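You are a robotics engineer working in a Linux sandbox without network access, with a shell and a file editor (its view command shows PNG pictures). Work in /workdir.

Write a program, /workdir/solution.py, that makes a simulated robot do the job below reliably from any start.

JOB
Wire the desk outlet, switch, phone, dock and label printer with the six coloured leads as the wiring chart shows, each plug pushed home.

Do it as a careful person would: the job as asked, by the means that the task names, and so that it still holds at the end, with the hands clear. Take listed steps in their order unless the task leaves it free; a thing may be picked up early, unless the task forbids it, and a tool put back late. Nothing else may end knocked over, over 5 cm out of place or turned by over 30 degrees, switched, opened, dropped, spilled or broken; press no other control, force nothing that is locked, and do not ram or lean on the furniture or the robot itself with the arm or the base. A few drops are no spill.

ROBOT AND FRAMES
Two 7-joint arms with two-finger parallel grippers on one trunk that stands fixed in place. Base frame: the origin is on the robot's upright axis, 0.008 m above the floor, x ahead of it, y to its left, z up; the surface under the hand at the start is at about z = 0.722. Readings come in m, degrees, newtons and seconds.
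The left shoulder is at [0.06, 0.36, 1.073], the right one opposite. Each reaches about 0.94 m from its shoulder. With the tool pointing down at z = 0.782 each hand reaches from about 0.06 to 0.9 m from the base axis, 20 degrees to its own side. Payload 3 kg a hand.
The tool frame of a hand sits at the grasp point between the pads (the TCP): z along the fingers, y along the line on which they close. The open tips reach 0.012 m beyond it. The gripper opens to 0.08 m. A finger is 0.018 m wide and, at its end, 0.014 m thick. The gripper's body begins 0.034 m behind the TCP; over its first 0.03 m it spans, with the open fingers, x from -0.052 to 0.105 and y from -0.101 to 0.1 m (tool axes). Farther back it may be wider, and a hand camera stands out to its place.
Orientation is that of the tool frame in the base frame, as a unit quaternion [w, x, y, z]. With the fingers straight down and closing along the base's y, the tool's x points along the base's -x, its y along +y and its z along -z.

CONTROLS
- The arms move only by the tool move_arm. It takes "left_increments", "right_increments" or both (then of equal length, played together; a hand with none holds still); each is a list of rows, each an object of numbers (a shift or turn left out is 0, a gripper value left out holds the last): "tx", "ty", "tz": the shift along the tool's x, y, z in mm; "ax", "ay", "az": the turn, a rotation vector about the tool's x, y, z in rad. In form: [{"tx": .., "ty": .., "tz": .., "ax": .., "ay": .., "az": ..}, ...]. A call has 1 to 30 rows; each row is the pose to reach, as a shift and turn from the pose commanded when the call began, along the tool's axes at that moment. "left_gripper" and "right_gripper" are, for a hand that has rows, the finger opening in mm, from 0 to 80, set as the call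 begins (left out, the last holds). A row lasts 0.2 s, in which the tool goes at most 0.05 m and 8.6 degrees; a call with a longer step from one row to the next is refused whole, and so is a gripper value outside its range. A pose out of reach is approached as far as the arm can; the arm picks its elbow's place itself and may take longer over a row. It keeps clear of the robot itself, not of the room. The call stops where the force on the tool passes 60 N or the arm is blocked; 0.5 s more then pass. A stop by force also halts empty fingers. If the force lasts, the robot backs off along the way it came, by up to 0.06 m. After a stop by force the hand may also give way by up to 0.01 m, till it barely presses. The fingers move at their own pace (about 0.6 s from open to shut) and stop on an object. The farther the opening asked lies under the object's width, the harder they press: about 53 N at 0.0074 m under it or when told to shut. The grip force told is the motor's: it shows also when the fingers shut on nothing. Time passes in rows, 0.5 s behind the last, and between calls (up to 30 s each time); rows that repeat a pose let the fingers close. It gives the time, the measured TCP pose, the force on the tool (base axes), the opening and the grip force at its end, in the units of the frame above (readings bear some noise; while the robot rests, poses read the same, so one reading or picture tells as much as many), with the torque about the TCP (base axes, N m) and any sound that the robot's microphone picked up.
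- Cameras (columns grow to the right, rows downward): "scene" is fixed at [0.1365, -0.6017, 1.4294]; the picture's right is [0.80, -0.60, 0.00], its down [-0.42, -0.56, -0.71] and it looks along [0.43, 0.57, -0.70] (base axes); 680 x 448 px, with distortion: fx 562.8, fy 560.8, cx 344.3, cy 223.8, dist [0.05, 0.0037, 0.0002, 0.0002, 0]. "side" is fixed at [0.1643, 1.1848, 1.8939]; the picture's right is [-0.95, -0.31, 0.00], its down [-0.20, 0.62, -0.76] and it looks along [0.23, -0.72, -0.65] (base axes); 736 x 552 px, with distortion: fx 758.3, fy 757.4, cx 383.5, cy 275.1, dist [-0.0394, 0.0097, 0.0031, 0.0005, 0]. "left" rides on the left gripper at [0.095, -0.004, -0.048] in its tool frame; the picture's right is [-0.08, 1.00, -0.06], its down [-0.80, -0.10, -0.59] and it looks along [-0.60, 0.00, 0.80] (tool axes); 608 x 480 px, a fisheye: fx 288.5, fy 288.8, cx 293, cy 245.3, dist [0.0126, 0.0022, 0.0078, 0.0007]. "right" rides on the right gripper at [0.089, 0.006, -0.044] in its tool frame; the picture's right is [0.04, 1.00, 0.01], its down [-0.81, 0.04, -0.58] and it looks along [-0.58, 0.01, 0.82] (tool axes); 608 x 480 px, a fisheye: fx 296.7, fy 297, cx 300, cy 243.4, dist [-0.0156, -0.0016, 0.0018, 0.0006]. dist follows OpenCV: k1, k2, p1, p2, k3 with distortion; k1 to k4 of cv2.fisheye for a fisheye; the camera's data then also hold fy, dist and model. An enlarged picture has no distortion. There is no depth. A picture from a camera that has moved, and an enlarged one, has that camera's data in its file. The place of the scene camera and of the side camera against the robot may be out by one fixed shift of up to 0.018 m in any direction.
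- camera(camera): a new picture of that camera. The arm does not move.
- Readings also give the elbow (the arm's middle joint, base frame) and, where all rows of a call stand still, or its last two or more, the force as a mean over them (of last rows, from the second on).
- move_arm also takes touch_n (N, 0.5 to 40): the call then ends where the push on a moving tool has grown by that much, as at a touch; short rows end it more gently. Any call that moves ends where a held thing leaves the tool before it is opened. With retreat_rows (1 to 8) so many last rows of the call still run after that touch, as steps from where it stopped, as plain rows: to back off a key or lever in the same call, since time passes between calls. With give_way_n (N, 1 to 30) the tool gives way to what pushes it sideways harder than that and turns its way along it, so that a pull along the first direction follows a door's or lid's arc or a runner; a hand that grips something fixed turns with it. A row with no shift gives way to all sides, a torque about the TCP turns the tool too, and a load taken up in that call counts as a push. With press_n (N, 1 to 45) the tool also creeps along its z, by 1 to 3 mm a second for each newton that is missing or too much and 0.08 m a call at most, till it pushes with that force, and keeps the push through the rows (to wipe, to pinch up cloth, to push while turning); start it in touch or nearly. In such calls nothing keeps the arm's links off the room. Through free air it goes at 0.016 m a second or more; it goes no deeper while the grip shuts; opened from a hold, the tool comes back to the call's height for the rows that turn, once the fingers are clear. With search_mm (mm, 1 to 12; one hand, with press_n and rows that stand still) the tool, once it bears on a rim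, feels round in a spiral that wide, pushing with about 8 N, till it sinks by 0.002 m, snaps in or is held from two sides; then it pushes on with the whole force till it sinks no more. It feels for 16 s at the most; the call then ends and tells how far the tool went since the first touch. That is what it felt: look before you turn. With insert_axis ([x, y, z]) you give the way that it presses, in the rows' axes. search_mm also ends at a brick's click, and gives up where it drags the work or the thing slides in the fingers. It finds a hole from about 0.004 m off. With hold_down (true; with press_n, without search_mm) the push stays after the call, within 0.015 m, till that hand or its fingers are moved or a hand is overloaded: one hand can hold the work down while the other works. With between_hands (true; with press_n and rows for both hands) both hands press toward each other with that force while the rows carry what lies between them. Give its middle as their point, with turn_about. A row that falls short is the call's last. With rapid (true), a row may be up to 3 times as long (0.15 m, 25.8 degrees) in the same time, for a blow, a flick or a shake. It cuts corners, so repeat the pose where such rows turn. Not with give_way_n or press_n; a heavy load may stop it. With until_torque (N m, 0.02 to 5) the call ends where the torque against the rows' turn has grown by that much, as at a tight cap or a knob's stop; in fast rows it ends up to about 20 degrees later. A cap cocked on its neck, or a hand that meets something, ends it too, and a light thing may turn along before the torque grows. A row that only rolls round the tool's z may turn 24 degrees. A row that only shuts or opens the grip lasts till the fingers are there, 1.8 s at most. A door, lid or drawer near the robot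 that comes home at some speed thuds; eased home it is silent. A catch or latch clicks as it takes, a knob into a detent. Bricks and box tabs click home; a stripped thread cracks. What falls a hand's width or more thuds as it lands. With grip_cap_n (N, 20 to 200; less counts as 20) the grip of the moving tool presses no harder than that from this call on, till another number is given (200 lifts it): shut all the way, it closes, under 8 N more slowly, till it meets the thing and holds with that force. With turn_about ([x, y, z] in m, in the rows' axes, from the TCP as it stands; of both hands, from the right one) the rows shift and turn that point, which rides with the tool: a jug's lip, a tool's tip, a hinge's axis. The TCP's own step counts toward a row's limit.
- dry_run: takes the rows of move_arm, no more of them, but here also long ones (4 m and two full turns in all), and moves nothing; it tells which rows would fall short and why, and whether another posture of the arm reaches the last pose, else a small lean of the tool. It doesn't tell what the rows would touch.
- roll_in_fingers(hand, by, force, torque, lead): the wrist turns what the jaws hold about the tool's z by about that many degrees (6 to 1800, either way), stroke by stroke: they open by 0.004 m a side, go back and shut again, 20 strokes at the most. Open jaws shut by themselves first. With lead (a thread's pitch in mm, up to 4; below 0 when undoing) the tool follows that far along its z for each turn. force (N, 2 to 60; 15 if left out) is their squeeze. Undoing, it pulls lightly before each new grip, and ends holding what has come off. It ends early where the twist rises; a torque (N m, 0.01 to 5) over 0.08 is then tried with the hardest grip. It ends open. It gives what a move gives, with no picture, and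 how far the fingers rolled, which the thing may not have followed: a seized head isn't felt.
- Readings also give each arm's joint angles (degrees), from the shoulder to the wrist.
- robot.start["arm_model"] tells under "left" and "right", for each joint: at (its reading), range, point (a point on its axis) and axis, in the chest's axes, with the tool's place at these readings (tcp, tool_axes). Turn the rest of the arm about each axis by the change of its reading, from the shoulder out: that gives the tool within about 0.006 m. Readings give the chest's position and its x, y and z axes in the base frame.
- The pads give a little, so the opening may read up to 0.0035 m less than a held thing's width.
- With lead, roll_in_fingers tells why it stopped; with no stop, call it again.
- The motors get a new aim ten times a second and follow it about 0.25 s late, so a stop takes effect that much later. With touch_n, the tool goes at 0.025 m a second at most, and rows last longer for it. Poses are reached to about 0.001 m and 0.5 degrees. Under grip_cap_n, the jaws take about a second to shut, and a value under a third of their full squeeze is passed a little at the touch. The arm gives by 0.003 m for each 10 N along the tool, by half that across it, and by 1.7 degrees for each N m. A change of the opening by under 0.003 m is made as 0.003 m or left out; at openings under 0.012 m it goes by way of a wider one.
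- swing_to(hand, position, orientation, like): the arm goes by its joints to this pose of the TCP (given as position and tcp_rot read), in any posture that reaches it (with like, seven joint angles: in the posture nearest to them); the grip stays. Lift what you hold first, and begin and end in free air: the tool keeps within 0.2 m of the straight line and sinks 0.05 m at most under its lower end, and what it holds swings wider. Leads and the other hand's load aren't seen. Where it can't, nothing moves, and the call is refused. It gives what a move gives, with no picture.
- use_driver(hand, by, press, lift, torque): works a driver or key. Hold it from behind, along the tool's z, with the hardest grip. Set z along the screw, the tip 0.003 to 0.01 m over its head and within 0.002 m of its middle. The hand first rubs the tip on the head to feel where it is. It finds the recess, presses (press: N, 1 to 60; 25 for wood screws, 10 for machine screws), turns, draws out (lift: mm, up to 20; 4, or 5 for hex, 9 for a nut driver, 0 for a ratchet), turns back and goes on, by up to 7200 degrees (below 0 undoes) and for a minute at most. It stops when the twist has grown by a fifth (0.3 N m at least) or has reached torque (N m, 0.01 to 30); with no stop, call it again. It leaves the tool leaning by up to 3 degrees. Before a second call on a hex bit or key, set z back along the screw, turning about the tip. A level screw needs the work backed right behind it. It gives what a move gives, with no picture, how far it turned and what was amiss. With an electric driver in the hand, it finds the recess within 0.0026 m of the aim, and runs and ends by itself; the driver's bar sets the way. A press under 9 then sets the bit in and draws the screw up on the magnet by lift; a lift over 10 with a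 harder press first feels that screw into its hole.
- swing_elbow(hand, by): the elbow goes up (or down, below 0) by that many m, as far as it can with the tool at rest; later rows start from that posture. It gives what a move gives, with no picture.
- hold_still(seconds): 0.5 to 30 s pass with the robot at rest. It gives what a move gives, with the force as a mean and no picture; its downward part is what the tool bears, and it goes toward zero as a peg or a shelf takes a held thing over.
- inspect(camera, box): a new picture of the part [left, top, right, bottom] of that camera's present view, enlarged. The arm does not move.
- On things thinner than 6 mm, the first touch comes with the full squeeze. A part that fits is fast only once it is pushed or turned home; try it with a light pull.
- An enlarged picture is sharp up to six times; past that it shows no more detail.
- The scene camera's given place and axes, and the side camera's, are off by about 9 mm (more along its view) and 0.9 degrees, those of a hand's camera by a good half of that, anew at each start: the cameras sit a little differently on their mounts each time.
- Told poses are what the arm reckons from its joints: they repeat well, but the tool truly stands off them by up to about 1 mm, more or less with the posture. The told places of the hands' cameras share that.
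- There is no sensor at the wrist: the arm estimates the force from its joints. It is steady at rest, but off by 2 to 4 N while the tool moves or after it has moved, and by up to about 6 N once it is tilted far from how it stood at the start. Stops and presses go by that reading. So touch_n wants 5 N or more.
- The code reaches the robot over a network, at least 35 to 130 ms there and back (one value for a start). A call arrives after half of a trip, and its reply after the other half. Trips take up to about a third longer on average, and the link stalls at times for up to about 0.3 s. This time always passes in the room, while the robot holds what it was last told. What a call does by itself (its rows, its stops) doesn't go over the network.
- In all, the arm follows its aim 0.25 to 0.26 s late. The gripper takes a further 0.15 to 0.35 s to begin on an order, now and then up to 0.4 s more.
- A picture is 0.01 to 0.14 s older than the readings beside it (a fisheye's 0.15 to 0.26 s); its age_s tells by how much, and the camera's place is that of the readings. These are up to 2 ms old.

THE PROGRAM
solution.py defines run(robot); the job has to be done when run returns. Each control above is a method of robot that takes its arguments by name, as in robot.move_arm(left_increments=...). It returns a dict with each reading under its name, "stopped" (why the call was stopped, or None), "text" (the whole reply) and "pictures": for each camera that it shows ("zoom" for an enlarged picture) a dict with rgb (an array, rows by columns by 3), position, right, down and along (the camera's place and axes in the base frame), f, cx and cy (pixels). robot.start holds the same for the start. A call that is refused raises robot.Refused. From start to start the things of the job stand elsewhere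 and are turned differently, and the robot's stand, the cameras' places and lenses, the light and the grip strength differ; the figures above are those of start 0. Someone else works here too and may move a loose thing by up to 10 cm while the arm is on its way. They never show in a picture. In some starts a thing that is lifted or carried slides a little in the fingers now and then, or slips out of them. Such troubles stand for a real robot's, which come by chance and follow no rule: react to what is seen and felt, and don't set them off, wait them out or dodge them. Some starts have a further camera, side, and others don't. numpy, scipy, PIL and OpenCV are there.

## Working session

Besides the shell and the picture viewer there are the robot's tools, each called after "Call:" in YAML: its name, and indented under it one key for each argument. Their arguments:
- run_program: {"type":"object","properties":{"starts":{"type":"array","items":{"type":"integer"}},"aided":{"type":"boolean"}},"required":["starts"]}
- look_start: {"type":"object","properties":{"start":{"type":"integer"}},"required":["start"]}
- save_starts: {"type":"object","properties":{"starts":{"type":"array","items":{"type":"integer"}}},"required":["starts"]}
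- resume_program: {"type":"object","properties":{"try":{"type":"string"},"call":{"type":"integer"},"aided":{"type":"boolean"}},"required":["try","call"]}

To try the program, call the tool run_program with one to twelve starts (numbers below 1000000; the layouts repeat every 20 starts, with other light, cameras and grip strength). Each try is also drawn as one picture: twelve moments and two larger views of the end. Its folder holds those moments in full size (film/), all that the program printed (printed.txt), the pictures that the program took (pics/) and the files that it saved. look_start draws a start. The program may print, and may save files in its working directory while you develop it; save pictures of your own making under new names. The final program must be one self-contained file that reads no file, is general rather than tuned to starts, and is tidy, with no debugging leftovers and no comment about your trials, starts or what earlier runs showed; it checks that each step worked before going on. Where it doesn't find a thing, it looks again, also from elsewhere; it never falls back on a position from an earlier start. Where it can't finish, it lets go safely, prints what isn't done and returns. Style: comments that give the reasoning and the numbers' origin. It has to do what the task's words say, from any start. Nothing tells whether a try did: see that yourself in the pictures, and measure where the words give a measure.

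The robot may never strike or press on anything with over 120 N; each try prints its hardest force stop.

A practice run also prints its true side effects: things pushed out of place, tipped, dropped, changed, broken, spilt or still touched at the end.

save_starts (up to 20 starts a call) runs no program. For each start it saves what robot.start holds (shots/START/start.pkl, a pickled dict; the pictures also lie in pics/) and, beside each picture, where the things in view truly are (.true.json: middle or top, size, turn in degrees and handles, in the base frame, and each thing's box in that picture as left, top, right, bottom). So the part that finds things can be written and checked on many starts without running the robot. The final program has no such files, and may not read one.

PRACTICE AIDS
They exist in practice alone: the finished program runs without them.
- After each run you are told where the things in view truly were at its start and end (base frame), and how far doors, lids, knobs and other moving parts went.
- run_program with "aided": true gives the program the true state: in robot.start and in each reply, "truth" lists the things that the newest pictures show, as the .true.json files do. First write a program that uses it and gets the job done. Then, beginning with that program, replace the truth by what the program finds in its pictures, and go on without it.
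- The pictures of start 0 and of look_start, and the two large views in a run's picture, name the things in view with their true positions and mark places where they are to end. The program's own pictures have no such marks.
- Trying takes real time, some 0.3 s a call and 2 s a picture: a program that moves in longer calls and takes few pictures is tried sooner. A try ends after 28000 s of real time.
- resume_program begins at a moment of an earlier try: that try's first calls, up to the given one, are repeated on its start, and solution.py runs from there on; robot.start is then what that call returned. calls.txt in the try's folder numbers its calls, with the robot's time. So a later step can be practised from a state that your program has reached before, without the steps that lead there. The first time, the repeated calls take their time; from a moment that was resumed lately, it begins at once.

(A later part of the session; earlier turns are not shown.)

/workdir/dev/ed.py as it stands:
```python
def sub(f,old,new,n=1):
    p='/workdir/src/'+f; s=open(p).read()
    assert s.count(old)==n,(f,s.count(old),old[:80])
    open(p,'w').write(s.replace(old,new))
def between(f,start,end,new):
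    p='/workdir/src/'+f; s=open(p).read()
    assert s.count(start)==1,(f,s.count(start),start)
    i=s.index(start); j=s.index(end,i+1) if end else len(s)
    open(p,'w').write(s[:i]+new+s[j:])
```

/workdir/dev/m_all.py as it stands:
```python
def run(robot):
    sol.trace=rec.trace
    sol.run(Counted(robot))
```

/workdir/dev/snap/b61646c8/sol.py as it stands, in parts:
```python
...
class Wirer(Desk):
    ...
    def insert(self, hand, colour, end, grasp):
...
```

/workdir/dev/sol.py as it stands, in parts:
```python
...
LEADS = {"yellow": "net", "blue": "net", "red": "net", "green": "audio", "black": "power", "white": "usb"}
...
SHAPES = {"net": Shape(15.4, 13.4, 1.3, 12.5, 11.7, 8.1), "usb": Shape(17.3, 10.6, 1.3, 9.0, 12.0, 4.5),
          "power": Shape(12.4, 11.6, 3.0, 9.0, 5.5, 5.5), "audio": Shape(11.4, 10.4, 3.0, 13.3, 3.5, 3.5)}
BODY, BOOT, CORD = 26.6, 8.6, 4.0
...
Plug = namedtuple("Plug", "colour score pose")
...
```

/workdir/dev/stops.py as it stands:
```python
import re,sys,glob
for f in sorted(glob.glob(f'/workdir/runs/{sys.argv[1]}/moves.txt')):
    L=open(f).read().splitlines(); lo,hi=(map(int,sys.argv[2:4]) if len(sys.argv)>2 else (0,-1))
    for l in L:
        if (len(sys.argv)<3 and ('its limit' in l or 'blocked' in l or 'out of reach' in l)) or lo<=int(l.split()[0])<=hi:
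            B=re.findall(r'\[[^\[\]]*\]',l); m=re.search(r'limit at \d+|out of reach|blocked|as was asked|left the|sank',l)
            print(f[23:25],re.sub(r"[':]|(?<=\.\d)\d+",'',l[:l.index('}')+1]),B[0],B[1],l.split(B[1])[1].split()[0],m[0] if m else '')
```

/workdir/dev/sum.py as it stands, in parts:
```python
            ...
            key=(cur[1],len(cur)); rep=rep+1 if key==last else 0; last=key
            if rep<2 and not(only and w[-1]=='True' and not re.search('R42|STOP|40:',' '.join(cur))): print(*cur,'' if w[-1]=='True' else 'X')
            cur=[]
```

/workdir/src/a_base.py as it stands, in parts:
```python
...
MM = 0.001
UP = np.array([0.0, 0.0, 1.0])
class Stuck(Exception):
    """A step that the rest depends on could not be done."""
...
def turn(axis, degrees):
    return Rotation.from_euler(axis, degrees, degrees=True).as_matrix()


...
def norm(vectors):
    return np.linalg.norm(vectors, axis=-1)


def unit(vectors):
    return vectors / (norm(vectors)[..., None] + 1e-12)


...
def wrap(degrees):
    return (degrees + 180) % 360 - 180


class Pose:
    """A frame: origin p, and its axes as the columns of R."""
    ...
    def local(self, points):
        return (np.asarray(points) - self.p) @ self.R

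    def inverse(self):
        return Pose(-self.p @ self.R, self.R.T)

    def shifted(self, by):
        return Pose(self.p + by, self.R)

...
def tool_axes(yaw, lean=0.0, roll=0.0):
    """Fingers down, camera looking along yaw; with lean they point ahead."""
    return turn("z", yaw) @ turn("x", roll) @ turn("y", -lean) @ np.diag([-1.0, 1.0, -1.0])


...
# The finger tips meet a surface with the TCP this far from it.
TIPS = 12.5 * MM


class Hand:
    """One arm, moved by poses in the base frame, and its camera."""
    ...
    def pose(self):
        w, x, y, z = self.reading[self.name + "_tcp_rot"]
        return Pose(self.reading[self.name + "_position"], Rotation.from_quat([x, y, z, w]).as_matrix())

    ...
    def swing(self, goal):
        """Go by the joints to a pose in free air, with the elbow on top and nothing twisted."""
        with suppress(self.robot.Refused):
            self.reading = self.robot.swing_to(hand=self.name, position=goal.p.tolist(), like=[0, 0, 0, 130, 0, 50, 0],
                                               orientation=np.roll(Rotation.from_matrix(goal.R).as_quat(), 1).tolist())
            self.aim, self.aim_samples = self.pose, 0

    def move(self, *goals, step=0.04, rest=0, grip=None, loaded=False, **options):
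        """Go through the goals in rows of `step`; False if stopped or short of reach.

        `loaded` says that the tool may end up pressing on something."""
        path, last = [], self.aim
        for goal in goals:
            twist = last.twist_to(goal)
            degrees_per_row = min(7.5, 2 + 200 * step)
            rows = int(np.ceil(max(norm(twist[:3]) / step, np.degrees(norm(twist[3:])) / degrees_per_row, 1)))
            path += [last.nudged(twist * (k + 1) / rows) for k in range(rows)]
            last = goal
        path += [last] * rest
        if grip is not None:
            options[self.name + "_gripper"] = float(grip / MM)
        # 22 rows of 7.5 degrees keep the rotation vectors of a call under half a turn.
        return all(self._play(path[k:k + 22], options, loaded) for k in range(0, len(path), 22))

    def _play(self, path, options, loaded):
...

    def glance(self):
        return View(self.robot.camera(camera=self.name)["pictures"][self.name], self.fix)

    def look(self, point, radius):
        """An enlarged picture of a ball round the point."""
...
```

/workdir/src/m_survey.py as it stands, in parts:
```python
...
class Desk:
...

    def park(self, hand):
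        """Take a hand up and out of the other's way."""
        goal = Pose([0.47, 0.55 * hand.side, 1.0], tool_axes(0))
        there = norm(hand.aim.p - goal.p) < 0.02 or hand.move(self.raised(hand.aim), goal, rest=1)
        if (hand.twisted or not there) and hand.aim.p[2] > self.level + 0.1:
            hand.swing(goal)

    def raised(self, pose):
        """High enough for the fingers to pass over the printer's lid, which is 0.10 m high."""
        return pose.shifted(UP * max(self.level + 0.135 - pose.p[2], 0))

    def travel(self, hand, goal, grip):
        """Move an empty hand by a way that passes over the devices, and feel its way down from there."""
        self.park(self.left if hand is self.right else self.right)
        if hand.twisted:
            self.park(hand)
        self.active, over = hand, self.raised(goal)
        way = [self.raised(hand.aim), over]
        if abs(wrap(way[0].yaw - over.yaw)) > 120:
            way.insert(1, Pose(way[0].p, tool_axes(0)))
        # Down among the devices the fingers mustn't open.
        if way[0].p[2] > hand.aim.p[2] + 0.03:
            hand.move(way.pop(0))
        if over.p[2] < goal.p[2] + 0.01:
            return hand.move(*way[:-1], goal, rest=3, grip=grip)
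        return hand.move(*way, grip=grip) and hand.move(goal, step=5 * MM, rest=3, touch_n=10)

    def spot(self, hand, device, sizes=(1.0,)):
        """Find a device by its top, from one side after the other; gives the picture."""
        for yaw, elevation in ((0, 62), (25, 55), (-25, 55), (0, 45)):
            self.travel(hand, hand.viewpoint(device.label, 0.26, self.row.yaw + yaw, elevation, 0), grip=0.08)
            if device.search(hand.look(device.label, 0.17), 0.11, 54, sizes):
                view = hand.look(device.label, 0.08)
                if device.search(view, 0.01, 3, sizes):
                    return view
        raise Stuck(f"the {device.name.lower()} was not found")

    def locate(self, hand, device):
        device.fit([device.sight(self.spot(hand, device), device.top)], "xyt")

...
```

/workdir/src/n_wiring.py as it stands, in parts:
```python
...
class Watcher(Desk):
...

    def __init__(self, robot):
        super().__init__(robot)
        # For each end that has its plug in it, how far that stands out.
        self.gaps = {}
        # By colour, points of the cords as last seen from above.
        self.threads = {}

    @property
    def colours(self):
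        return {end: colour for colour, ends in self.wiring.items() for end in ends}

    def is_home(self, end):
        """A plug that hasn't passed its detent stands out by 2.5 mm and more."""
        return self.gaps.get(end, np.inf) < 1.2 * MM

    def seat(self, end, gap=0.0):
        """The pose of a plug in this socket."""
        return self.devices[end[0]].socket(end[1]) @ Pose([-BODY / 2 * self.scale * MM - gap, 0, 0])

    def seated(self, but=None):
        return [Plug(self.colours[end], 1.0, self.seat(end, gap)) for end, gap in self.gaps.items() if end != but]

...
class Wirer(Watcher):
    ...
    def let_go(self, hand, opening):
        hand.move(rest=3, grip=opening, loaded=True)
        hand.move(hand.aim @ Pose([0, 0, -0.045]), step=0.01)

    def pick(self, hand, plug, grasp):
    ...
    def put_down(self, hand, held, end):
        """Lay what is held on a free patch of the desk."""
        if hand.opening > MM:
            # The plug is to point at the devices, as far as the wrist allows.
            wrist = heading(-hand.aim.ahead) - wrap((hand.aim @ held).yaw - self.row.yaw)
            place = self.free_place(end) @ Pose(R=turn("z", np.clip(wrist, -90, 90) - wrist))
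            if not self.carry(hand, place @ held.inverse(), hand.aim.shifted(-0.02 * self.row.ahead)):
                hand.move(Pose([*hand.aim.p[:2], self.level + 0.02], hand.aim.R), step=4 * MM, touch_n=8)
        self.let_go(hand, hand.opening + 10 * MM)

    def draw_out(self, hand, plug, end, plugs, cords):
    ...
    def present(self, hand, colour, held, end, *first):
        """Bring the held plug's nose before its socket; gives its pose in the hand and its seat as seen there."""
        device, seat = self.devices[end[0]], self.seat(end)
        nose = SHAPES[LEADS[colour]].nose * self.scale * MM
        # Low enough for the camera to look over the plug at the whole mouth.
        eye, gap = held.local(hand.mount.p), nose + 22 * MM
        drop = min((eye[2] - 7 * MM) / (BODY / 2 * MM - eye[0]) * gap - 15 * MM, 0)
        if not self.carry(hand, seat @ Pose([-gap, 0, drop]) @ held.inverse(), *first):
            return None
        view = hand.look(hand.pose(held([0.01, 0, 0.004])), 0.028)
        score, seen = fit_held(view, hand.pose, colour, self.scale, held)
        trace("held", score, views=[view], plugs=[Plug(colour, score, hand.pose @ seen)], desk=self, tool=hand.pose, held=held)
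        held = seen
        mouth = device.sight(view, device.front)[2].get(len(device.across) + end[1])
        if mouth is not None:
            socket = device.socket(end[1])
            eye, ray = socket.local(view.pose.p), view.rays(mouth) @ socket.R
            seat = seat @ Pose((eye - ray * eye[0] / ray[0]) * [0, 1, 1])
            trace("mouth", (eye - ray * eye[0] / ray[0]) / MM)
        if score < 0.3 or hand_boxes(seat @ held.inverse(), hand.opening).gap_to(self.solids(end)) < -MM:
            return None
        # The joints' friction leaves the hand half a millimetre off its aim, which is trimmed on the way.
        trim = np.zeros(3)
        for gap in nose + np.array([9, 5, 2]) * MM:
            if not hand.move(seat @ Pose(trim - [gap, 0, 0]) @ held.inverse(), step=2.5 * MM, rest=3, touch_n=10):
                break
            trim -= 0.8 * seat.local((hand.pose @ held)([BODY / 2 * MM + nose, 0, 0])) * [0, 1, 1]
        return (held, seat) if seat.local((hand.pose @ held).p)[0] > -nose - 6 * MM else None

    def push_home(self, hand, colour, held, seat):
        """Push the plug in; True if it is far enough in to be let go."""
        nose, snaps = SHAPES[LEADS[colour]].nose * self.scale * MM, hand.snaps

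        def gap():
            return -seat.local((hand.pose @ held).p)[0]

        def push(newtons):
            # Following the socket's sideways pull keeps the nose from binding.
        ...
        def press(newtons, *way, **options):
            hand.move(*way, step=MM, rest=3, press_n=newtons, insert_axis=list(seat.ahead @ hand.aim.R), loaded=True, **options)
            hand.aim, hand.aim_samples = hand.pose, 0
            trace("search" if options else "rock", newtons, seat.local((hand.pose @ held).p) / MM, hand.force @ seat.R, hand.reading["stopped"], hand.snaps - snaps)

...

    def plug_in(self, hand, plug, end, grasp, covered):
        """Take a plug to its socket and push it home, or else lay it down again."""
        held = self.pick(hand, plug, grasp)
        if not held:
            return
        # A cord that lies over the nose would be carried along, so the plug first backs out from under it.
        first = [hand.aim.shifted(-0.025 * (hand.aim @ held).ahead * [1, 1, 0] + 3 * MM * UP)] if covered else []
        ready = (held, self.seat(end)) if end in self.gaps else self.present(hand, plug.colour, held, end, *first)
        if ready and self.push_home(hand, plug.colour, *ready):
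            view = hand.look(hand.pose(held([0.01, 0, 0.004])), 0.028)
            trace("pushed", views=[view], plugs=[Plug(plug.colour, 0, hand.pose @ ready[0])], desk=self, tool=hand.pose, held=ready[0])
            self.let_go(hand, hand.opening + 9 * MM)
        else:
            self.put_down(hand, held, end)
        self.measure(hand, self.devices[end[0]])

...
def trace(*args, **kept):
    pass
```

```bash
cd /workdir && cat > /tmp/e.py <<'E'
import sys; sys.path.insert(0,'dev')
from ed import *
between('n_wiring.py','    def push_home(self','    def plug_in(','''    def push_home(self, hand, end, held, seat):
        """Push the plug in; True if it is far enough in to be let go."""
        nose, snaps = SHAPES[LEADS[self.colours[end]]].nose * self.scale * MM, hand.snaps
        mouth = seat @ Pose([BODY / 2 * self.scale * MM, 0, 0])

        def gap():
            return -seat.local((hand.pose @ held).p)[0]

        def push(newtons):
            way = gap() + 2 * newtons * GIVE + 5 * MM
            hand.move(hand.aim.shifted(way * seat.ahead), step=MM, touch_n=newtons, loaded=True)
            trace("push", newtons, seat.local((hand.pose @ held).p) / MM, hand.force @ seat.R, hand.snaps - snaps)
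            hand.relax()

        def rock(newtons, degrees=6):
            # A nose that has wedged askew slides on when the plug is rocked about the mouth.
            tilts = degrees * np.array([[0, 0], [1, 0], [-1, 0], [0, 0.5], [0, -0.5], [0, 0]])
            hand.press(newtons, seat.ahead, *(mouth @ Pose(R=turn("y", pitch) @ turn("z", yaw)) @ mouth.inverse() @ hand.aim
                                              for pitch, yaw in tilts))
            trace("rock", newtons, seat.local((hand.pose @ held).p) / MM, hand.force @ seat.R, hand.snaps - snaps)

        # A nose that has found the mouth slides half way in under 10 N; the detent takes up to 42 N.
        push(10)
        if gap() > 0.72 * nose:
            hand.press(20, seat.ahead, search_mm=4)
            trace("search", 20, seat.local((hand.pose @ held).p) / MM, hand.force @ seat.R, hand.snaps - snaps)
            if gap() > nose - 2 * MM:
                return False
        for shove, newtons in ((push, 28), (rock, 30), (push, 40), (rock, 44)):
            # A plug that was in its socket already may not snap again, but its gap is known well.
            if hand.snaps > snaps or end in self.gaps and gap() < 0.6 * MM:
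                break
            shove(newtons)
        # The snap comes up to 1.6 mm before the end.
        rock(25, degrees=3)
        return hand.snaps > snaps or gap() < nose / 2

''')
sub('n_wiring.py','self.push_home(hand, plug.colour, *ready)','self.push_home(hand, end, *ready)')
sub('n_wiring.py','''            view = hand.look(hand.pose(held([0.01, 0, 0.004])), 0.028)
            trace("pushed", views=[view], plugs=[Plug(plug.colour, 0, hand.pose @ ready[0])], desk=self, tool=hand.pose, held=ready[0])
''','')
sub('a_base.py','''TIPS = 12.5 * MM
''','''TIPS = 12.5 * MM
# Across the tool the arm gives by this much for each newton.
GIVE = 0.15 * MM
''')
sub('a_base.py','''    def glance(self):''','''    def press(self, newtons, direction, *goals, **options):
        """Go through the goals while pushing steadily in a direction across the tool, then ease off."""
        self.move(*goals, step=MM, rest=3, loaded=True, press_n=newtons, insert_axis=list(direction @ self.aim.R), **options)
        self.aim, self.aim_samples = Pose(self.pose.p - GIVE * self.force, self.aim.R), 0
        self.relax()

    def relax(self):
        """Aim at where the tool is, so that it stops pushing."""
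        self.move(Pose(self.pose.p, self.aim.R), loaded=True)

    def glance(self):''')
sub('a_base.py','''            options[self.name + "_gripper"] = float(grip / MM)
''','''            options[self.name + "_gripper"] = float(grip / MM)
        if self.tugged and not loaded:
            options.setdefault("touch_n", 12)
''')
sub('a_base.py','''    @property
    def opening(self):''','''    @property
    def tugged(self):
        """In free air the force reads up to about 6 N."""
        return norm(self.force) > 7.5

    @property
    def opening(self):''')
between('m_survey.py','''    def park(self, hand):''','''    def spot(self''','''    def park(self, hand):
        """Take a hand up and out of the other's way, and there undo any twist of its arm."""
        goal = Pose([0.47, 0.55 * hand.side, 1.0], tool_axes(0))
        if self.rise(hand):
            there = norm(hand.aim.p - goal.p) < 0.02 or hand.move(goal, rest=1)
            if (hand.twisted or not there) and not hand.tugged:
                hand.swing(goal)

    def raised(self, pose):
        """High enough for the fingers to pass over the printer's lid, which is 0.10 m high."""
        return pose.shifted(UP * max(self.level + 0.135 - pose.p[2], 0))

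    def rise(self, hand):
        """Lift a hand out from among the leads; True once it is over the devices.

        A taut loop of cord can cling to the fingers, and drops off as they give way to its pull.
        An arm with a joint at its end gains only some 5 mm a call."""
        for _ in range(25):
            if hand.tugged:
                hand.move(hand.aim.shifted(0.03 * unit(hand.force * [1, 1, 0.3])), step=5 * MM, touch_n=15)
            if hand.aim.p[2] > self.level + 0.125 or hand.move(self.raised(hand.aim), step=0.01, touch_n=8):
                return True
        return False

    def travel(self, hand, goal, grip):
        """Move an empty hand by a way that passes over the devices, and feel its way down from there."""
        self.park(self.left if hand is self.right else self.right)
        if hand.twisted:
            self.park(hand)
        if not self.rise(hand):
            raise Stuck(f"the {hand.name} hand is caught")
        self.active, over = hand, self.raised(goal)
        # A wide turn of the wrist goes by way of its middle, not round the back.
        way = [Pose(hand.aim.p, tool_axes(0))] if abs(wrap(hand.aim.yaw - over.yaw)) > 120 else []
        if over.p[2] < goal.p[2] + 0.01:
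            return hand.move(*way, goal, rest=3, grip=grip)
        return hand.move(*way, over, grip=grip) and hand.move(goal, step=5 * MM, rest=3, touch_n=10)

''')
sub('n_wiring.py','''                hand.move(Pose([*hand.aim.p[:2], self.level + 0.02], hand.aim.R), step=4 * MM, touch_n=8)
        self.let_go(hand, hand.opening + 10 * MM)
''','''                # A cord may have come taut, which a way down toward the sockets slackens.
                height = max(hand.aim.p[2] - self.level - 0.02, 0)
                hand.move(hand.aim.shifted(height * (self.row.ahead - UP)), step=4 * MM, touch_n=12)
        self.let_go(hand, hand.opening + 10 * MM)
''')
sub('n_wiring.py','''        hand.move(hand.aim @ Pose([0, 0, -0.045]), step=0.01)
''','''        hand.move(hand.aim @ Pose([0, 0, -0.045]), step=0.01, touch_n=10)
''')
E
python3 /tmp/e.py 2>&1 | tail; dev/build.sh dev/m_all.py
python3 - <<'E'
import re,glob,numpy as np
F=[];Z=[]
for f in glob.glob('/workdir/runs/021_*/moves.txt'):
    for l in open(f):
        B=re.findall(r'\[[^\[\]]*\]',l)
        p=eval(B[0])
        if p[2]>0.83: F.append(np.linalg.norm(eval(B[1])))
print(np.percentile(F,[50,90,99,99.7]),np.sort(F)[-16:].round(1))
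E
python3 dev/stops.py 021_start51 178 200
```

```text
[1.70587221 2.74772633 3.84151639 4.29343273] [ 4.   4.   4.   4.   4.1  4.1  4.1  4.2  4.2  4.3  4.9  5.3 13.8 20.
 25.3 37.8]
51 178 left 5 {} [0.6626, 0.2825, 0.8056] [0.4, 0.6, -1.0] 0.0237 
51 179 left 2 {} [0.6626, 0.2834, 0.8569] [0.3, 0.8, -1.8] 0.0237 
51 180 left 7 {left_gripper 80.0} [0.6593, 0.2729, 0.8714] [0.6, 1.1, -0.8] 0.0798 
51 182 left 11 {left_gripper 80.0} [0.6593, 0.2497, 0.8716] [1.4, 1.6, -0.3] 0.0798 
51 184 left 9 {left_gripper 80.0} [0.5887, 0.2475, 0.9924] [-0.1, 1.1, 0.4] 0.0798 
51 186 left 11 {} [0.4692, 0.5496, 0.9999] [1.4, 1.4, -0.4] 0.0798 
51 187 right 18 {right_gripper 80.0} [0.5832, -0.0269, 0.9924] [0.9, 0.0, -0.6] 0.0798 
51 189 right 12 {right_gripper 80.0} [0.5777, -0.3075, 0.9914] [-0.2, 0.4, -1.0] 0.0798 
51 191 right 9 {} [0.47, -0.5505, 0.9998] [0.3, 0.2, 1.5] 0.0798 
51 192 left 13 {left_gripper 80.0} [0.5234, 0.2481, 0.8761] [0.5, 1.3, 0.0] 0.0798 
51 194 left 12 {left_gripper 80.0} [0.6043, 0.2148, 0.8935] [-0.2, 1.5, -1.3] 0.0798 
51 196 left 12 {left_gripper 80.0} [0.5231, 0.1857, 0.8762] [1.2, 1.4, -0.9] 0.0798 
51 198 left 7 {left_gripper 19.9} [0.5418, 0.2151, 0.857] [1.6, 0.6, -0.4] 0.02 
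51 199 left 20 {touch_n 10} [0.5418, 0.2164, 0.7761] [0.3, 0.5, 0.2] 0.02 
```

Call:
run_program:
  starts: [54,56,57,58,59,65,69,72]

```text
start 54: the program ran to its end; ended at 1457 s after 699 calls; force stops 0; side effects: none; picture: runs/023_start54/film.png
truly, at the start (base frame, m): yellow lead middle [0.471, 0.12, 0.74]; yellow plug middle [0.53, 0.202, 0.743], turned -80.0 degrees; yellow plug middle [0.597, 0.139, 0.743], turned -77.0 degrees; black lead middle [0.425, 0.291, 0.739]; black plug middle [0.529, 0.341, 0.742], turned -77.0 degrees; black plug middle [0.533, 0.258, 0.742], turned -99.0 degrees; blue lead middle [0.476, -0.104, 0.74]; blue plug middle [0.566, -0.072, 0.743], turned -88.0 degrees; blue plug middle [0.596, -0.113, 0.743], turned -90.0 degrees; green lead middle [0.484, 0.008, 0.739]; green plug middle [0.556, 0.11, 0.742], turned -55.0 degrees; green plug middle [0.61, -0.06, 0.742], turned -106.0 degrees; red lead middle [0.378, -0.244, 0.737]; red plug middle [0.491, -0.222, 0.743], turned -95.0 degrees; red plug middle [0.475, -0.311, 0.743], turned -114.0 degrees; white lead middle [0.499, -0.22, 0.739]
truly, at the end (base frame, m): yellow lead middle [0.561, 0.226, 0.751]; yellow plug middle [0.661, 0.319, 0.765], turned -90.0 degrees; yellow plug middle [0.662, 0.143, 0.765], turned -90.0 degrees; black lead middle [0.554, 0.23, 0.75]; black plug middle [0.66, 0.278, 0.764], turned -90.0 degrees; black plug middle [0.661, 0.185, 0.764], turned -90.0 degrees; blue lead middle [0.559, 0.07, 0.75]; blue plug middle [0.663, 0.102, 0.765], turned -90.0 degrees; blue plug middle [0.667, 0.036, 0.765], turned -90.0 degrees; green lead middle [0.566, -0.096, 0.75]; green plug middle [0.668, -0.008, 0.765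], turned -89.0 degrees; green plug middle [0.665, -0.192, 0.765], turned -90.0 degrees; red lead middle [0.559, -0.103, 0.751]; red plug middle [0.668, -0.051, 0.765], turned -90.0 degrees; red plug middle [0.664, -0.152, 0.765], turned -90.0 degrees; white lead middle [0.573, -0.229, 0.751]
All twelve plugs are home.

start 56: the program ran to its end; ended at 1495 s after 714 calls; force stops 0; side effects: none; picture: runs/023_start56/film.png
truly, at the start (base frame, m): yellow lead middle [0.593, 0.038, 0.727]; yellow plug middle [0.677, -0.002, 0.731], turned -136.0 degrees; yellow plug middle [0.679, -0.055, 0.731], turned -129.0 degrees; black lead middle [0.619, 0.129, 0.727]; black plug middle [0.739, 0.123, 0.73], turned -107.0 degrees; black plug middle [0.702, 0.103, 0.73], turned -64.0 degrees; blue lead middle [0.531, -0.214, 0.73]; blue plug middle [0.66, -0.22, 0.732], turned -70.0 degrees; blue plug middle [0.583, -0.22, 0.731], turned -47.0 degrees; green lead middle [0.526, -0.09, 0.727]; green plug middle [0.608, -0.094, 0.729], turned -128.0 degrees; green plug middle [0.646, -0.143, 0.729], turned -103.0 degrees; red lead middle [0.442, -0.521, 0.727]; red plug middle [0.531, -0.494, 0.731], turned -78.0 degrees; red plug middle [0.566, -0.541, 0.731], turned -95.0 degrees; white lead middle [0.506, -0.304, 0.727]
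truly, at the end (base frame, m): yellow lead middle [0.681, 0.05, 0.742]; yellow plug middle [0.795, 0.097, 0.753], turned -104.0 degrees; yellow plug middle [0.752, -0.073, 0.753], turned -106.0 degrees; black lead middle [0.671, 0.044, 0.737]; black plug middle [0.783, 0.057, 0.753], turned -104.0 degrees; black plug middle [0.761, -0.032, 0.753], turned -104.0 degrees; blue lead middle [0.63, -0.144, 0.741]; blue plug middle [0.742, -0.115, 0.753], turned -103.0 degrees; blue plug middle [0.726, -0.191, 0.753], turned -103.0 degrees; green lead middle [0.604, -0.273, 0.742]; green plug middle [0.716, -0.234, 0.753], turned -104.0 degrees; green plug middle [0.671, -0.399, 0.753], turned -104.0 degrees; red lead middle [0.592, -0.285, 0.737]; red plug middle [0.704, -0.277, 0.753], turned -103.0 degrees; red plug middle [0.68, -0.359, 0.753], turned -104.0 degrees; white lead middle [0.547, -0.457, 0.739]
All twelve plugs are home.

start 57: the program ran to its end; ended at 1750 s after 821 calls; force stops 0; side effects: none; picture: runs/023_start57/film.png
truly, at the start (base frame, m): yellow lead middle [0.408, 0.329, 0.73]; yellow plug middle [0.459, 0.265, 0.729], turned -150.0 degrees; yellow plug middle [0.523, 0.285, 0.73], turned -121.0 degrees; black lead middle [0.402, 0.373, 0.726]; black plug middle [0.503, 0.36, 0.728], turned -111.0 degrees; black plug middle [0.508, 0.34, 0.728], turned -94.0 degrees; blue lead middle [0.44, 0.03, 0.726]; blue plug middle [0.526, 0.097, 0.729], turned -74.0 degrees; blue plug middle [0.561, 0.027, 0.729], turned -78.0 degrees; green lead middle [0.498, 0.18, 0.727]; green plug middle [0.606, 0.208, 0.728], turned -90.0 degrees; green plug middle [0.606, 0.148, 0.728], turned -90.0 degrees; red lead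 middle [0.453, -0.258, 0.726]; red plug middle [0.554, -0.179, 0.729], turned -60.0 degrees; red plug middle [0.537, -0.243, 0.729], turned -30.0 degrees; white lead middle [0.443, -0.053, 0.727]
truly, at the end (base frame, m): yellow lead middle [0.547, 0.344, 0.738]; yellow plug middle [0.626, 0.431, 0.751], turned -85.0 degrees; yellow plug middle [0.638, 0.256, 0.751], turned 93.0 degrees; black lead middle [0.525, 0.345, 0.737]; black plug middle [0.628, 0.39, 0.751], turned -86.0 degrees; black plug middle [0.634, 0.297, 0.751], turned -86.0 degrees; blue lead middle [0.539, 0.162, 0.736]; blue plug middle [0.641, 0.215, 0.751], turned -86.0 degrees; blue plug middle [0.651, 0.12, 0.751], turned -86.0 degrees; green lead middle [0.553, -0.002, 0.739]; green plug middle [0.654, 0.077, 0.751], turned -86.0 degrees; green plug middle [0.659, -0.078, 0.751], turned -87.0 degrees; red lead middle [0.548, -0.007, 0.738]; red plug middle [0.657, 0.034, 0.751], turned -87.0 degrees; red plug middle [0.656, -0.039, 0.751], turned -86.0 degrees; white lead middle [0.56, -0.174, 0.737]
All twelve plugs are home.

start 58: the program ran to its end; ended at 1755 s after 829 calls; force stops 0; side effects: none; picture: runs/023_start58/film.png
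truly, at the start (base frame, m): yellow lead middle [0.437, 0.251, 0.737]; yellow plug middle [0.539, 0.299, 0.741], turned -71.0 degrees; yellow plug middle [0.549, 0.23, 0.741], turned -99.0 degrees; black lead middle [0.332, 0.364, 0.737]; black plug middle [0.434, 0.373, 0.74], turned -108.0 degrees; black plug middle [0.443, 0.326, 0.74], turned -97.0 degrees; blue lead middle [0.437, -0.102, 0.737]; blue plug middle [0.477, -0.009, 0.741], turned -49.0 degrees; blue plug middle [0.568, -0.066, 0.741], turned -66.0 degrees; green lead middle [0.418, 0.117, 0.737]; green plug middle [0.516, 0.183, 0.74], turned -56.0 degrees; green plug middle [0.533, 0.09, 0.74], turned -91.0 degrees; red lead middle [0.423, -0.309, 0.737]; red plug middle [0.47, -0.224, 0.741], turned -56.0 degrees; red plug middle [0.54, -0.254, 0.741], turned -54.0 degrees; white lead middle [0.409, -0.219, 0.737]
truly, at the end (base frame, m): yellow lead middle [0.468, 0.281, 0.749]; yellow plug middle [0.56, 0.379, 0.763], turned -85.0 degrees; yellow plug middle [0.573, 0.203, 0.763], turned -86.0 degrees; black lead middle [0.459, 0.285, 0.75]; black plug middle [0.561, 0.336, 0.763], turned -86.0 degrees; black plug middle [0.568, 0.246, 0.764], turned -87.0 degrees; blue lead middle [0.474, 0.111, 0.747]; blue plug middle [0.577, 0.16, 0.763], turned -86.0 degrees; blue plug middle [0.586, 0.073, 0.763], turned -86.0 degrees; green lead middle [0.493, -0.037, 0.747]; green plug middle [0.589, 0.029, 0.763], turned -85.0 degrees; green plug middle [0.599, -0.131, 0.763], turned -86.0 degrees; red lead middle [0.488, -0.064, 0.75]; red plug middle [0.592, -0.016, 0.763], turned -86.0 degrees; red plug middle [0.595, -0.09, 0.763], turned -86.0 degrees; white lead middle [0.497, -0.209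, 0.749]
All twelve plugs are home.

start 59: the program ran to its end; ended at 1688 s after 794 calls; force stops 1, the hardest at 60 N; side effects: none; picture: runs/023_start59/film.png
truly, at the start (base frame, m): yellow lead middle [0.498, 0.261, 0.727]; yellow plug middle [0.608, 0.275, 0.729], turned -101.0 degrees; yellow plug middle [0.602, 0.25, 0.729], turned -86.0 degrees; black lead middle [0.438, 0.255, 0.726]; black plug middle [0.484, 0.343, 0.728], turned -84.0 degrees; black plug middle [0.574, 0.226, 0.728], turned -50.0 degrees; blue lead middle [0.579, 0.04, 0.726]; blue plug middle [0.69, 0.096, 0.729], turned -86.0 degrees; blue plug middle [0.683, 0.011, 0.729], turned -75.0 degrees; green lead middle [0.512, 0.095, 0.725]; green plug middle [0.603, 0.18, 0.728], turned -71.0 degrees; green plug middle [0.629, 0.021, 0.728], turned -114.0 degrees; red lead middle [0.492, -0.142, 0.724]; red plug middle [0.6, -0.102, 0.729], turned -82.0 degrees; red plug middle [0.596, -0.196, 0.729], turned -124.0 degrees; white lead middle [0.58, -0.118, 0.726]
truly, at the end (base frame, m): yellow lead middle [0.567, 0.314, 0.738]; yellow plug middle [0.647, 0.423, 0.752], turned -77.0 degrees; yellow plug middle [0.687, 0.252, 0.752], turned -78.0 degrees; black lead middle [0.573, 0.327, 0.735]; black plug middle [0.655, 0.382, 0.752], turned -78.0 degrees; black plug middle [0.676, 0.293, 0.752], turned -77.0 degrees; blue lead middle [0.628, 0.147, 0.742]; blue plug middle [0.697, 0.21, 0.751], turned -77.0 degrees; blue plug middle [0.716, 0.138, 0.752], turned -78.0 degrees; green lead middle [0.649, 0.025, 0.738]; green plug middle [0.726, 0.095, 0.751], turned -77.0 degrees; green plug middle [0.762, -0.074, 0.751], turned -78.0 degrees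; red lead middle [0.639, -0.014, 0.737]; red plug middle [0.736, 0.051, 0.751], turned -77.0 degrees; red plug middle [0.753, -0.035, 0.751], turned -77.0 degrees; white lead middle [0.684, -0.161, 0.736]
All twelve plugs are home.

start 65: the program ran to its end; ended at 1310 s after 646 calls; force stops 0; side effects: none; picture: runs/023_start65/film.png
truly, at the start (base frame, m): yellow lead middle [0.365, 0.308, 0.727]; yellow plug middle [0.479, 0.333, 0.731], turned -99.0 degrees; yellow plug middle [0.469, 0.293, 0.731], turned -74.0 degrees; black lead middle [0.308, 0.38, 0.727]; black plug middle [0.38, 0.455, 0.73], turned -47.0 degrees; black plug middle [0.415, 0.422, 0.73], turned -56.0 degrees; blue lead middle [0.417, 0.052, 0.727]; blue plug middle [0.505, 0.124, 0.731], turned -66.0 degrees; blue plug middle [0.529, 0.069, 0.731], turned -66.0 degrees; green lead middle [0.442, 0.156, 0.727]; green plug middle [0.479, 0.253, 0.729], turned -33.0 degrees; green plug middle [0.566, 0.2, 0.729], turned -61.0 degrees; red lead middle [0.343, -0.067, 0.724]; red plug middle [0.438, -0.095, 0.731], turned -138.0 degrees; red plug middle [0.43, -0.157, 0.731], turned -126.0 degrees; white lead middle [0.428, 0.003, 0.729]
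truly, at the end (base frame, m): yellow lead middle [0.453, 0.365, 0.739]; yellow plug middle [0.537, 0.473, 0.754], turned -79.0 degrees; yellow plug middle [0.569, 0.299, 0.754], turned -80.0 degrees; black lead middle [0.446, 0.374, 0.74]; black plug middle [0.543, 0.43, 0.755], turned -81.0 degrees; black plug middle [0.56, 0.341, 0.754], turned -80.0 degrees; blue lead middle [0.48, 0.188, 0.739]; blue plug middle [0.577, 0.255, 0.754], turned -80.0 degrees; blue plug middle [0.595, 0.162, 0.754], turned -80.0 degrees; green lead middle [0.513, 0.031, 0.738]; green plug middle [0.604, 0.117, 0.754], turned -79.0 degrees; green plug middle [0.63, -0.031, 0.754], turned -80.0 degrees; red lead middle [0.51, 0.021, 0.74]; red plug middle [0.612, 0.072, 0.754], turned -80.0 degrees; red plug middle [0.622, 0.01, 0.754], turned -80.0 degrees; white lead middle [0.542, -0.145, 0.74]
All twelve plugs are home.

start 69: the program ran to its end; ended at 2042 s after 993 calls; force stops 2, the hardest at 60 N; side effects: none; picture: runs/023_start69/film.png
truly, at the start (base frame, m): yellow lead middle [0.366, 0.247, 0.724]; yellow plug middle [0.452, 0.255, 0.727], turned -122.0 degrees; yellow plug middle [0.492, 0.22, 0.727], turned -95.0 degrees; black lead middle [0.389, 0.368, 0.723]; black plug middle [0.507, 0.349, 0.726], turned -113.0 degrees; black plug middle [0.469, 0.3, 0.726], turned -102.0 degrees; blue lead middle [0.43, -0.01, 0.724]; blue plug middle [0.545, 0.034, 0.727], turned -82.0 degrees; blue plug middle [0.532, -0.028, 0.728], turned -76.0 degrees; green lead middle [0.393, 0.105, 0.723]; green plug middle [0.488, 0.13, 0.726], turned -102.0 degrees; green plug middle [0.514, 0.105, 0.726], turned -75.0 degrees; red lead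 middle [0.396, -0.213, 0.724]; red plug middle [0.469, -0.182, 0.727], turned -131.0 degrees; red plug middle [0.519, -0.203, 0.727], turned -72.0 degrees; white lead middle [0.427, -0.084, 0.724]
truly, at the end (base frame, m): yellow lead middle [0.476, 0.309, 0.738]; yellow plug middle [0.574, 0.405, 0.75], turned -87.0 degrees; yellow plug middle [0.583, 0.228, 0.75], turned -87.0 degrees; black lead middle [0.47, 0.319, 0.735]; black plug middle [0.574, 0.362, 0.75], turned -87.0 degrees; black plug middle [0.579, 0.272, 0.75], turned -87.0 degrees; blue lead middle [0.536, 0.07, 0.743]; blue plug middle [0.585, 0.185, 0.75], turned -87.0 degrees; blue plug middle [0.59, 0.102, 0.75], turned -85.0 degrees; green lead middle [0.509, 0.003, 0.739]; green plug middle [0.593, 0.057, 0.75], turned -87.0 degrees; green plug middle [0.6, -0.106, 0.75], turned -88.0 degrees; red lead middle [0.495, -0.054, 0.731]; red plug middle [0.595, 0.011, 0.75], turned -87.0 degrees; red plug middle [0.598, -0.064, 0.75], turned -87.0 degrees; white lead middle [0.518, -0.163, 0.739]
All twelve plugs are home.

start 72: the program ran to its end; ended at 2189 s after 1027 calls; force stops 0; side effects: none; picture: runs/023_start72/film.png
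truly, at the start (base frame, m): yellow lead middle [0.432, 0.016, 0.737]; yellow plug middle [0.537, 0.09, 0.741], turned -63.0 degrees; yellow plug middle [0.52, 0.023, 0.741], turned -39.0 degrees; black lead middle [0.5, 0.219, 0.739]; black plug middle [0.622, 0.231, 0.741], turned -105.0 degrees; black plug middle [0.566, 0.228, 0.74], turned -33.0 degrees; blue lead middle [0.541, -0.13, 0.737]; blue plug middle [0.636, -0.069, 0.741], turned -70.0 degrees; blue plug middle [0.636, -0.09, 0.741], turned -54.0 degrees; green lead middle [0.524, -0.06, 0.737]; green plug middle [0.605, 0.02, 0.739], turned -60.0 degrees; green plug middle [0.634, -0.032, 0.739], turned -60.0 degrees; red lead middle [0.5, -0.347, 0.737]; red plug middle [0.61, -0.326, 0.741], turned -90.0 degrees; red plug middle [0.607, -0.366, 0.741], turned -87.0 degrees; white lead middle [0.522, -0.233, 0.737]
truly, at the end (base frame, m): yellow lead middle [0.582, 0.17, 0.749]; yellow plug middle [0.679, 0.264, 0.762], turned -87.0 degrees; yellow plug middle [0.688, 0.089, 0.762], turned -88.0 degrees; black lead middle [0.59, 0.175, 0.753]; black plug middle [0.679, 0.224, 0.762], turned -88.0 degrees; black plug middle [0.684, 0.131, 0.763], turned -89.0 degrees; blue lead middle [0.589, -0.014, 0.748]; blue plug middle [0.69, 0.048, 0.762], turned -87.0 degrees; blue plug middle [0.701, -0.062, 0.762], turned -88.0 degrees; green lead middle [0.599, -0.181, 0.749]; green plug middle [0.703, -0.105, 0.762], turned -87.0 degrees; green plug middle [0.705, -0.245, 0.762], turned -87.0 degrees; red lead middle [0.597, -0.172, 0.748]; red plug middle [0.705, -0.147, 0.762], turned -87.0 degrees; red plug middle [0.702, -0.206, 0.762], turned -87.0 degrees; white lead middle [0.604, -0.334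, 0.748]
All twelve plugs are home.
```

```bash
cd /workdir; python3 dev/stops.py '023_*'; python3 dev/sum.py 021_start43 | grep blu | tail -2; python3 dev/sum.py 023_start57 | grep yel | tail -3; sed -i "s/'R42|STOP|40:'/'R44|STOP'/" dev/sum.py; python3 dev/sum.py -f 023_start{54,56,57,58,59,65,69,72} 2>&1 | cut -c1-200 | tail -120
```

```text
58 614 right 12 {} [0.5457, -0.3022, 0.9119] [-0.3, -0.8, -0.1] 0.0252 out of reach
59 148 right 22 {touch_n 36} [0.7733, -0.1953, 0.7648] [-5.8, 2.3, 1.5] 0.0465 limit at 60
69 118 right 22 {touch_n 28} [0.5954, -0.2416, 0.7609] [-0.5, 0.2, -1.5] 0.0458 limit at 60
69 768 left 4 {touch_n 12} [0.3544, 0.0371, 0.7329] [0.2, -0.9, 1.0] 0.0029 limit at 60
644 blu PHON0 #110 [-157,-302,8][-75,0,2]c1.6l8 h0.65#113 10:-1.5* 22:-1.4* =>-0.4(0.81) 
685 blu SWIT2 #117 [-223,-39,7][86,0,-1]c0.0l8 h0.53#120 10:-6.0 28:0.2* 22:0.3* =>-0.0(0.75) 
121 yel OUTL0 #8 [-190,22,5][-63,0,4]c0.0l0 h0.63#11 10:-6.3 28:-0.3* R25:0.0* =>0.0(0.81) 
163 yel SWIT1 #15 [-126,71,10][-87,7,-10]c0.0l8 h0.57#18 10:-6.4 28:-0.5* R25:-0.1* =>-0.1(0.88) 
== 023_start54
109 whi PRIN0 #7 [-55,-353,5][48,0,0]NO GRASP X
203 yel OUTL0 #24 [-127,87,6][32,1,-1]c1.4l8 TOUCH8.3 X
428 whi PRIN0 #60 [-55,-353,5][48,1,0]c0.1l30 h0.43#63 10:-10.9 S20:-3.6 28:5.4 R30:6.2 40:6.1 R44:6.0 R25:6.3 =>-6.9(0.81) X
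== 023_start56
393 gre DOCK1 #53 [-100,-94,5][0,-0,-0]c5.9l15 X
475 yel OUTL0 #68 [-65,57,6][9,1,-2]c9.7l15 X
482 yel OUTL0 #70 [-66,57,6][9,0,-0]c9.8l15 #72 PINCH42 [2.1 0.0] CARRYSTOP X
512 yel OUTL0 #75 [-126,34,7][-52,3,2]cov c4.6l15 X
519 yel OUTL0 #77 [-126,34,6][-52,3,2]cov c4.8l15 #79 PINCH26 [3.6 1.8] TOUCH1.7 GRIP2.90/5.00 CARRYSTOP X
587 gre DOCK1 #88 [-100,-94,4][0,-0,0]c3.9l15 #90 PINCH27 [1.5 0.0] CARRYSTOP X
== 023_start57
208 bla SWIT0 #21 [-135,99,5][-4,-0,-7]cov c2.3l8 X
215 bla OUTL1 #23 [-137,116,5][-24,0,3]cov c2.2l8 X
392 blu SWIT2 #53 [-123,-170,6][10,1,-0]c3.7l8 X
443 red DOCK0 #63 [-53,-470,6][-32,0,0]cov c9.8l22 X
454 red DOCK0 #65 [-53,-470,6][-32,0,1]cov c9.8l22 PINCH16 [0.8 0.0] GRIP2.60/5.00 CARRYSTOP X
517 bla SWIT0 #75 [-135,100,5][-4,0,2]c2.1l8 TOUCH5.1 X
580 blu PHON0 #86 [-95,-222,6][-50,1,2]cov c7.6l8 X
591 blu PHON0 #89 [-95,-222,6][-50,0,0]cov c7.7l8 PINCH14 [0.6 0.0] GRIP2.20/5.00 X
701 bla SWIT0 #106 [-90,59,5][-30,0,1]cov c5.4l0 X
708 bla SWIT0 #108 [-90,59,5][-30,0,-2]cov c5.5l0 PINCH16 [0.6 0.0] TOUCH3.1 GRIP2.60/5.00 CARRYSTOP X
732 bla SWIT0 #112 [-93,51,4][-39,0,-0]cov c4.7l8 #114 PINCH6 [7.0 4.6] TOUCH2.7 CARRYSTOP X
== 023_start58
150 red PHON2 #14 [-148,-419,6][29,1,-2]c2.5l8 X
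160 yel SWIT1 #17 [-35,33,6][-40,0,1]NO GRASP X
248 blu PHON0 #33 [-4,-254,6][-30,0,1]cov NO GRASP X
304 yel SWIT1 #42 [-35,33,6][-40,0,1]NO GRASP PINCH15 [0.8 0.0] GRIP1.90/5.00 X
367 bla SWIT0 #52 [-132,132,5][-11,0,-1]c6.6l8 X
374 blu PHON0 #55 [-4,-254,6][-30,0,0]cov NO GRASP PINCH15 [1.8 0.0] GRIP2.20/5.00 CARRYSTOP X
402 blu PHON0 X
438 blu PHON0 #65 [-41,-181,6][-18,0,-1]cov c9.7l15 X
449 bla SWIT0 #67 [-132,133,5][-11,-0,-2]c6.6l8 PINCH13 [0.6 0.0] GRIP1.90/5.00 X
626 red DOCK0 #96 [-81,-454,6][32,1,-2]cov c9.5l8 X
633 blu PHON0 #99 [-41,-181,6][-18,0,1]cov c9.7l15 PINCH9 [2.6 0.0] X
742 red DOCK0 #117 [-26,-469,6][-45,-0,1]NO GRASP X
749 red DOCK0 #119 [-25,-469,6][-45,-0,3]NO GRASP PINCH14 [2.2 0.0] GRIP1.90/5.00 X
== 023_start59
256 yel OUTL0 #27 [-85,41,6][-23,0,0]c3.5l8 X
397 blu SWIT2 #49 [-50,-167,7][10,3,-2]cov c9.8l8 X
408 yel SWIT1 #51 [-96,17,6][-9,0,-0]c3.4l8 X
414 yel OUTL0 #53 [-85,41,6][-24,0,0]c3.5l8 PINCH14 [0.2 0.0] GRIP1.80/5.00 X
596 blu SWIT2 #82 [-44,-179,7][-15,7,2]c9.9l22 #84 PINCH72 [2.7 0.1] GRIP2.10/5.00 CARRYSTOP X
710 red DOCK0 #100 [-188,-420,6][-102,-0,4]c6.8l8 X
716 red DOCK0 #102 [-188,-420,6][-102,0,3]c6.6l8 PINCH12 [0.6 0.0] GRIP2.30/5.00 X
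== 023_start65
327 bla SWIT0 #41 [-142,149,5][23,0,1]c2.9l8 X
== 023_start69
233 whi DOCK2 #25 [-58,-282,5][27,1,-2]c4.9l8 X
401 gre DOCK1 #52 [-89,-120,5][11,-0,-4]c1.4l8 TOUCH6.6 X
421 red PHON2 #57 [-147,-403,6][-44,0,-4]c8.5l8 X
432 whi DOCK2 #59 [-50,-279,5][-9,1,-1]c4.7l15 PINCH8 [2.7 1.2] CARRYSTOP X
455 whi DOCK2 #63 [-61,-312,5][-11,2,0]c4.6l15 X
462 whi DOCK2 #65 [-61,-312,5][-11,2,2]c4.2l15 X
561 red DOCK0 #82 [-80,-426,6][-47,1,4]c9.4l22 X
568 whi DOCK2 #84 [-83,-150,8][80,15,-3]c4.4l15 X
574 red DOCK0 #86 [-80,-426,6][-47,1,4]c9.4l22 X
587 whi DOCK2 #89 [-83,-150,8][80,15,-3]c4.6l22 PINCH12 [1.9 0.0] GRIP2.60/5.00 CARRYSTOP X
655 gre DOCK1 #99 [-91,-109,5][13,-0,3]c2.6l8 TOUCH5.9 X
676 gre PHON1 #104 [-111,-92,4][-12,-0,8]c8.8l8 X
726 gre DOCK1 #112 [-91,-110,5][13,-0,-3]c3.2l8 PINCH12 [0.5 0.0] GRIP2.90/5.00 CARRYSTOP X
750 gre PHON1 #117 [-112,-92,5][-9,-0,7]c9.0l8 PINCH9 [1.0 0.1] GRIP2.90/5.00 CARRYSTOP X
779 gre DOCK1 #121 [-140,-127,5][43,-0,3]c0.0l8 CARRYSTOP CARRYSTOP X
808 gre DOCK1 #126 [-84,-221,10][15,-2,-1]c6.0l15 X
815 gre PHON1 X
== 023_start72
153 bla SWIT0 #14 [-32,118,4][19,-0,-2]c5.1l22 X
285 bla SWIT0 #36 X
389 bla SWIT0 #53 [-13,128,4][54,-0,-4]cov NO GRASP X
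399 red DOCK0 #55 [-56,-499,8][-60,13,1]NO GRASP X
450 blu SWIT2 #63 [-72,-156,6][17,1,-1]c3.2l8 X
456 bla SWIT0 #65 PINCH17 [2.3 0.0] GRIP2.30/5.00 CARRYSTOP X
481 bla SWIT0 #68 [-151,6,9][5,24,-5]c0.0l8 h0.39#71 10:-7.8 S20:-8.8 =>-1.4(0.19) X
560 red DOCK0 #80 [-56,-499,9][-59,15,3]NO GRASP PINCH15 [1.5 0.0] GRIP1.90/5.00 CARRYSTOP X
585 red DOCK0 #84 [-90,-361,6][-39,4,2]cov c4.0l8 X
592 red DOCK0 #86 [-90,-361,6][-39,3,4]cov c4.1l8 PINCH17 [1.7 0.1] CARRYSTOP X
615 blu SWIT2 #90 [-71,-157,6][1,0,-2]c2.8l8 h0.55#93 10:-9.7 S20:-5.3 28:-4.0 R30:7.3 40:7.4 R44:7.3 R25:7.3 =>-5.6(0.80) X
743 gre PHON1 #110 [-104,-36,8][85,13,-6]c0.0l8 SLIP[-2.8 0.2 0.6 -2.4 -2.1 0.4] h0.79#113 X
779 gre PHON1 #117 [-52,-174,4][26,0,4]c0.0l22 h0.66#120 10:-10.4 S20:-3.9 28:-3.9 R30:0.5 40:0.4 R44:4.9* R25:5.0* =>-0.3(0.81) 
829 red DOCK0 #123 [-86,-374,5][-41,0,-0]cov c9.3l8 PINCH16 [0.5 0.2] GRIP1.70/5.00 X
853 red DOCK0 #127 [-79,-313,6][-27,2,1]cov c6.3l15 X
860 red DOCK0 #129 [-79,-313,6][-27,2,3]cov c6.6l8 PINCH14 [0.3 0.1] GRIP1.70/5.00 X
885 red DOCK0 #133 [-107,-389,7][-30,7,2]c4.5l8 X
892 red DOCK0 #135 [-107,-389,7][-30,6,2]c4.1l15 PINCH16 [1.0 0.0] GRIP2.10/5.00 CARRYSTOP X
916 red DOCK0 #139 [-102,-339,8][-24,13,2]c4.4l15 X
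923 red DOCK0 #141 [-102,-339,8][-24,13,3]c4.2l15 PINCH16 [1.1 0.0] GRIP2.10/5.00 CARRYSTOP X
947 red DOCK0 #145 [-107,-340,8][-28,14,2]c4.7l15 PINCH16 [0.9 0.1] GRIP1.90/5.00 X
```

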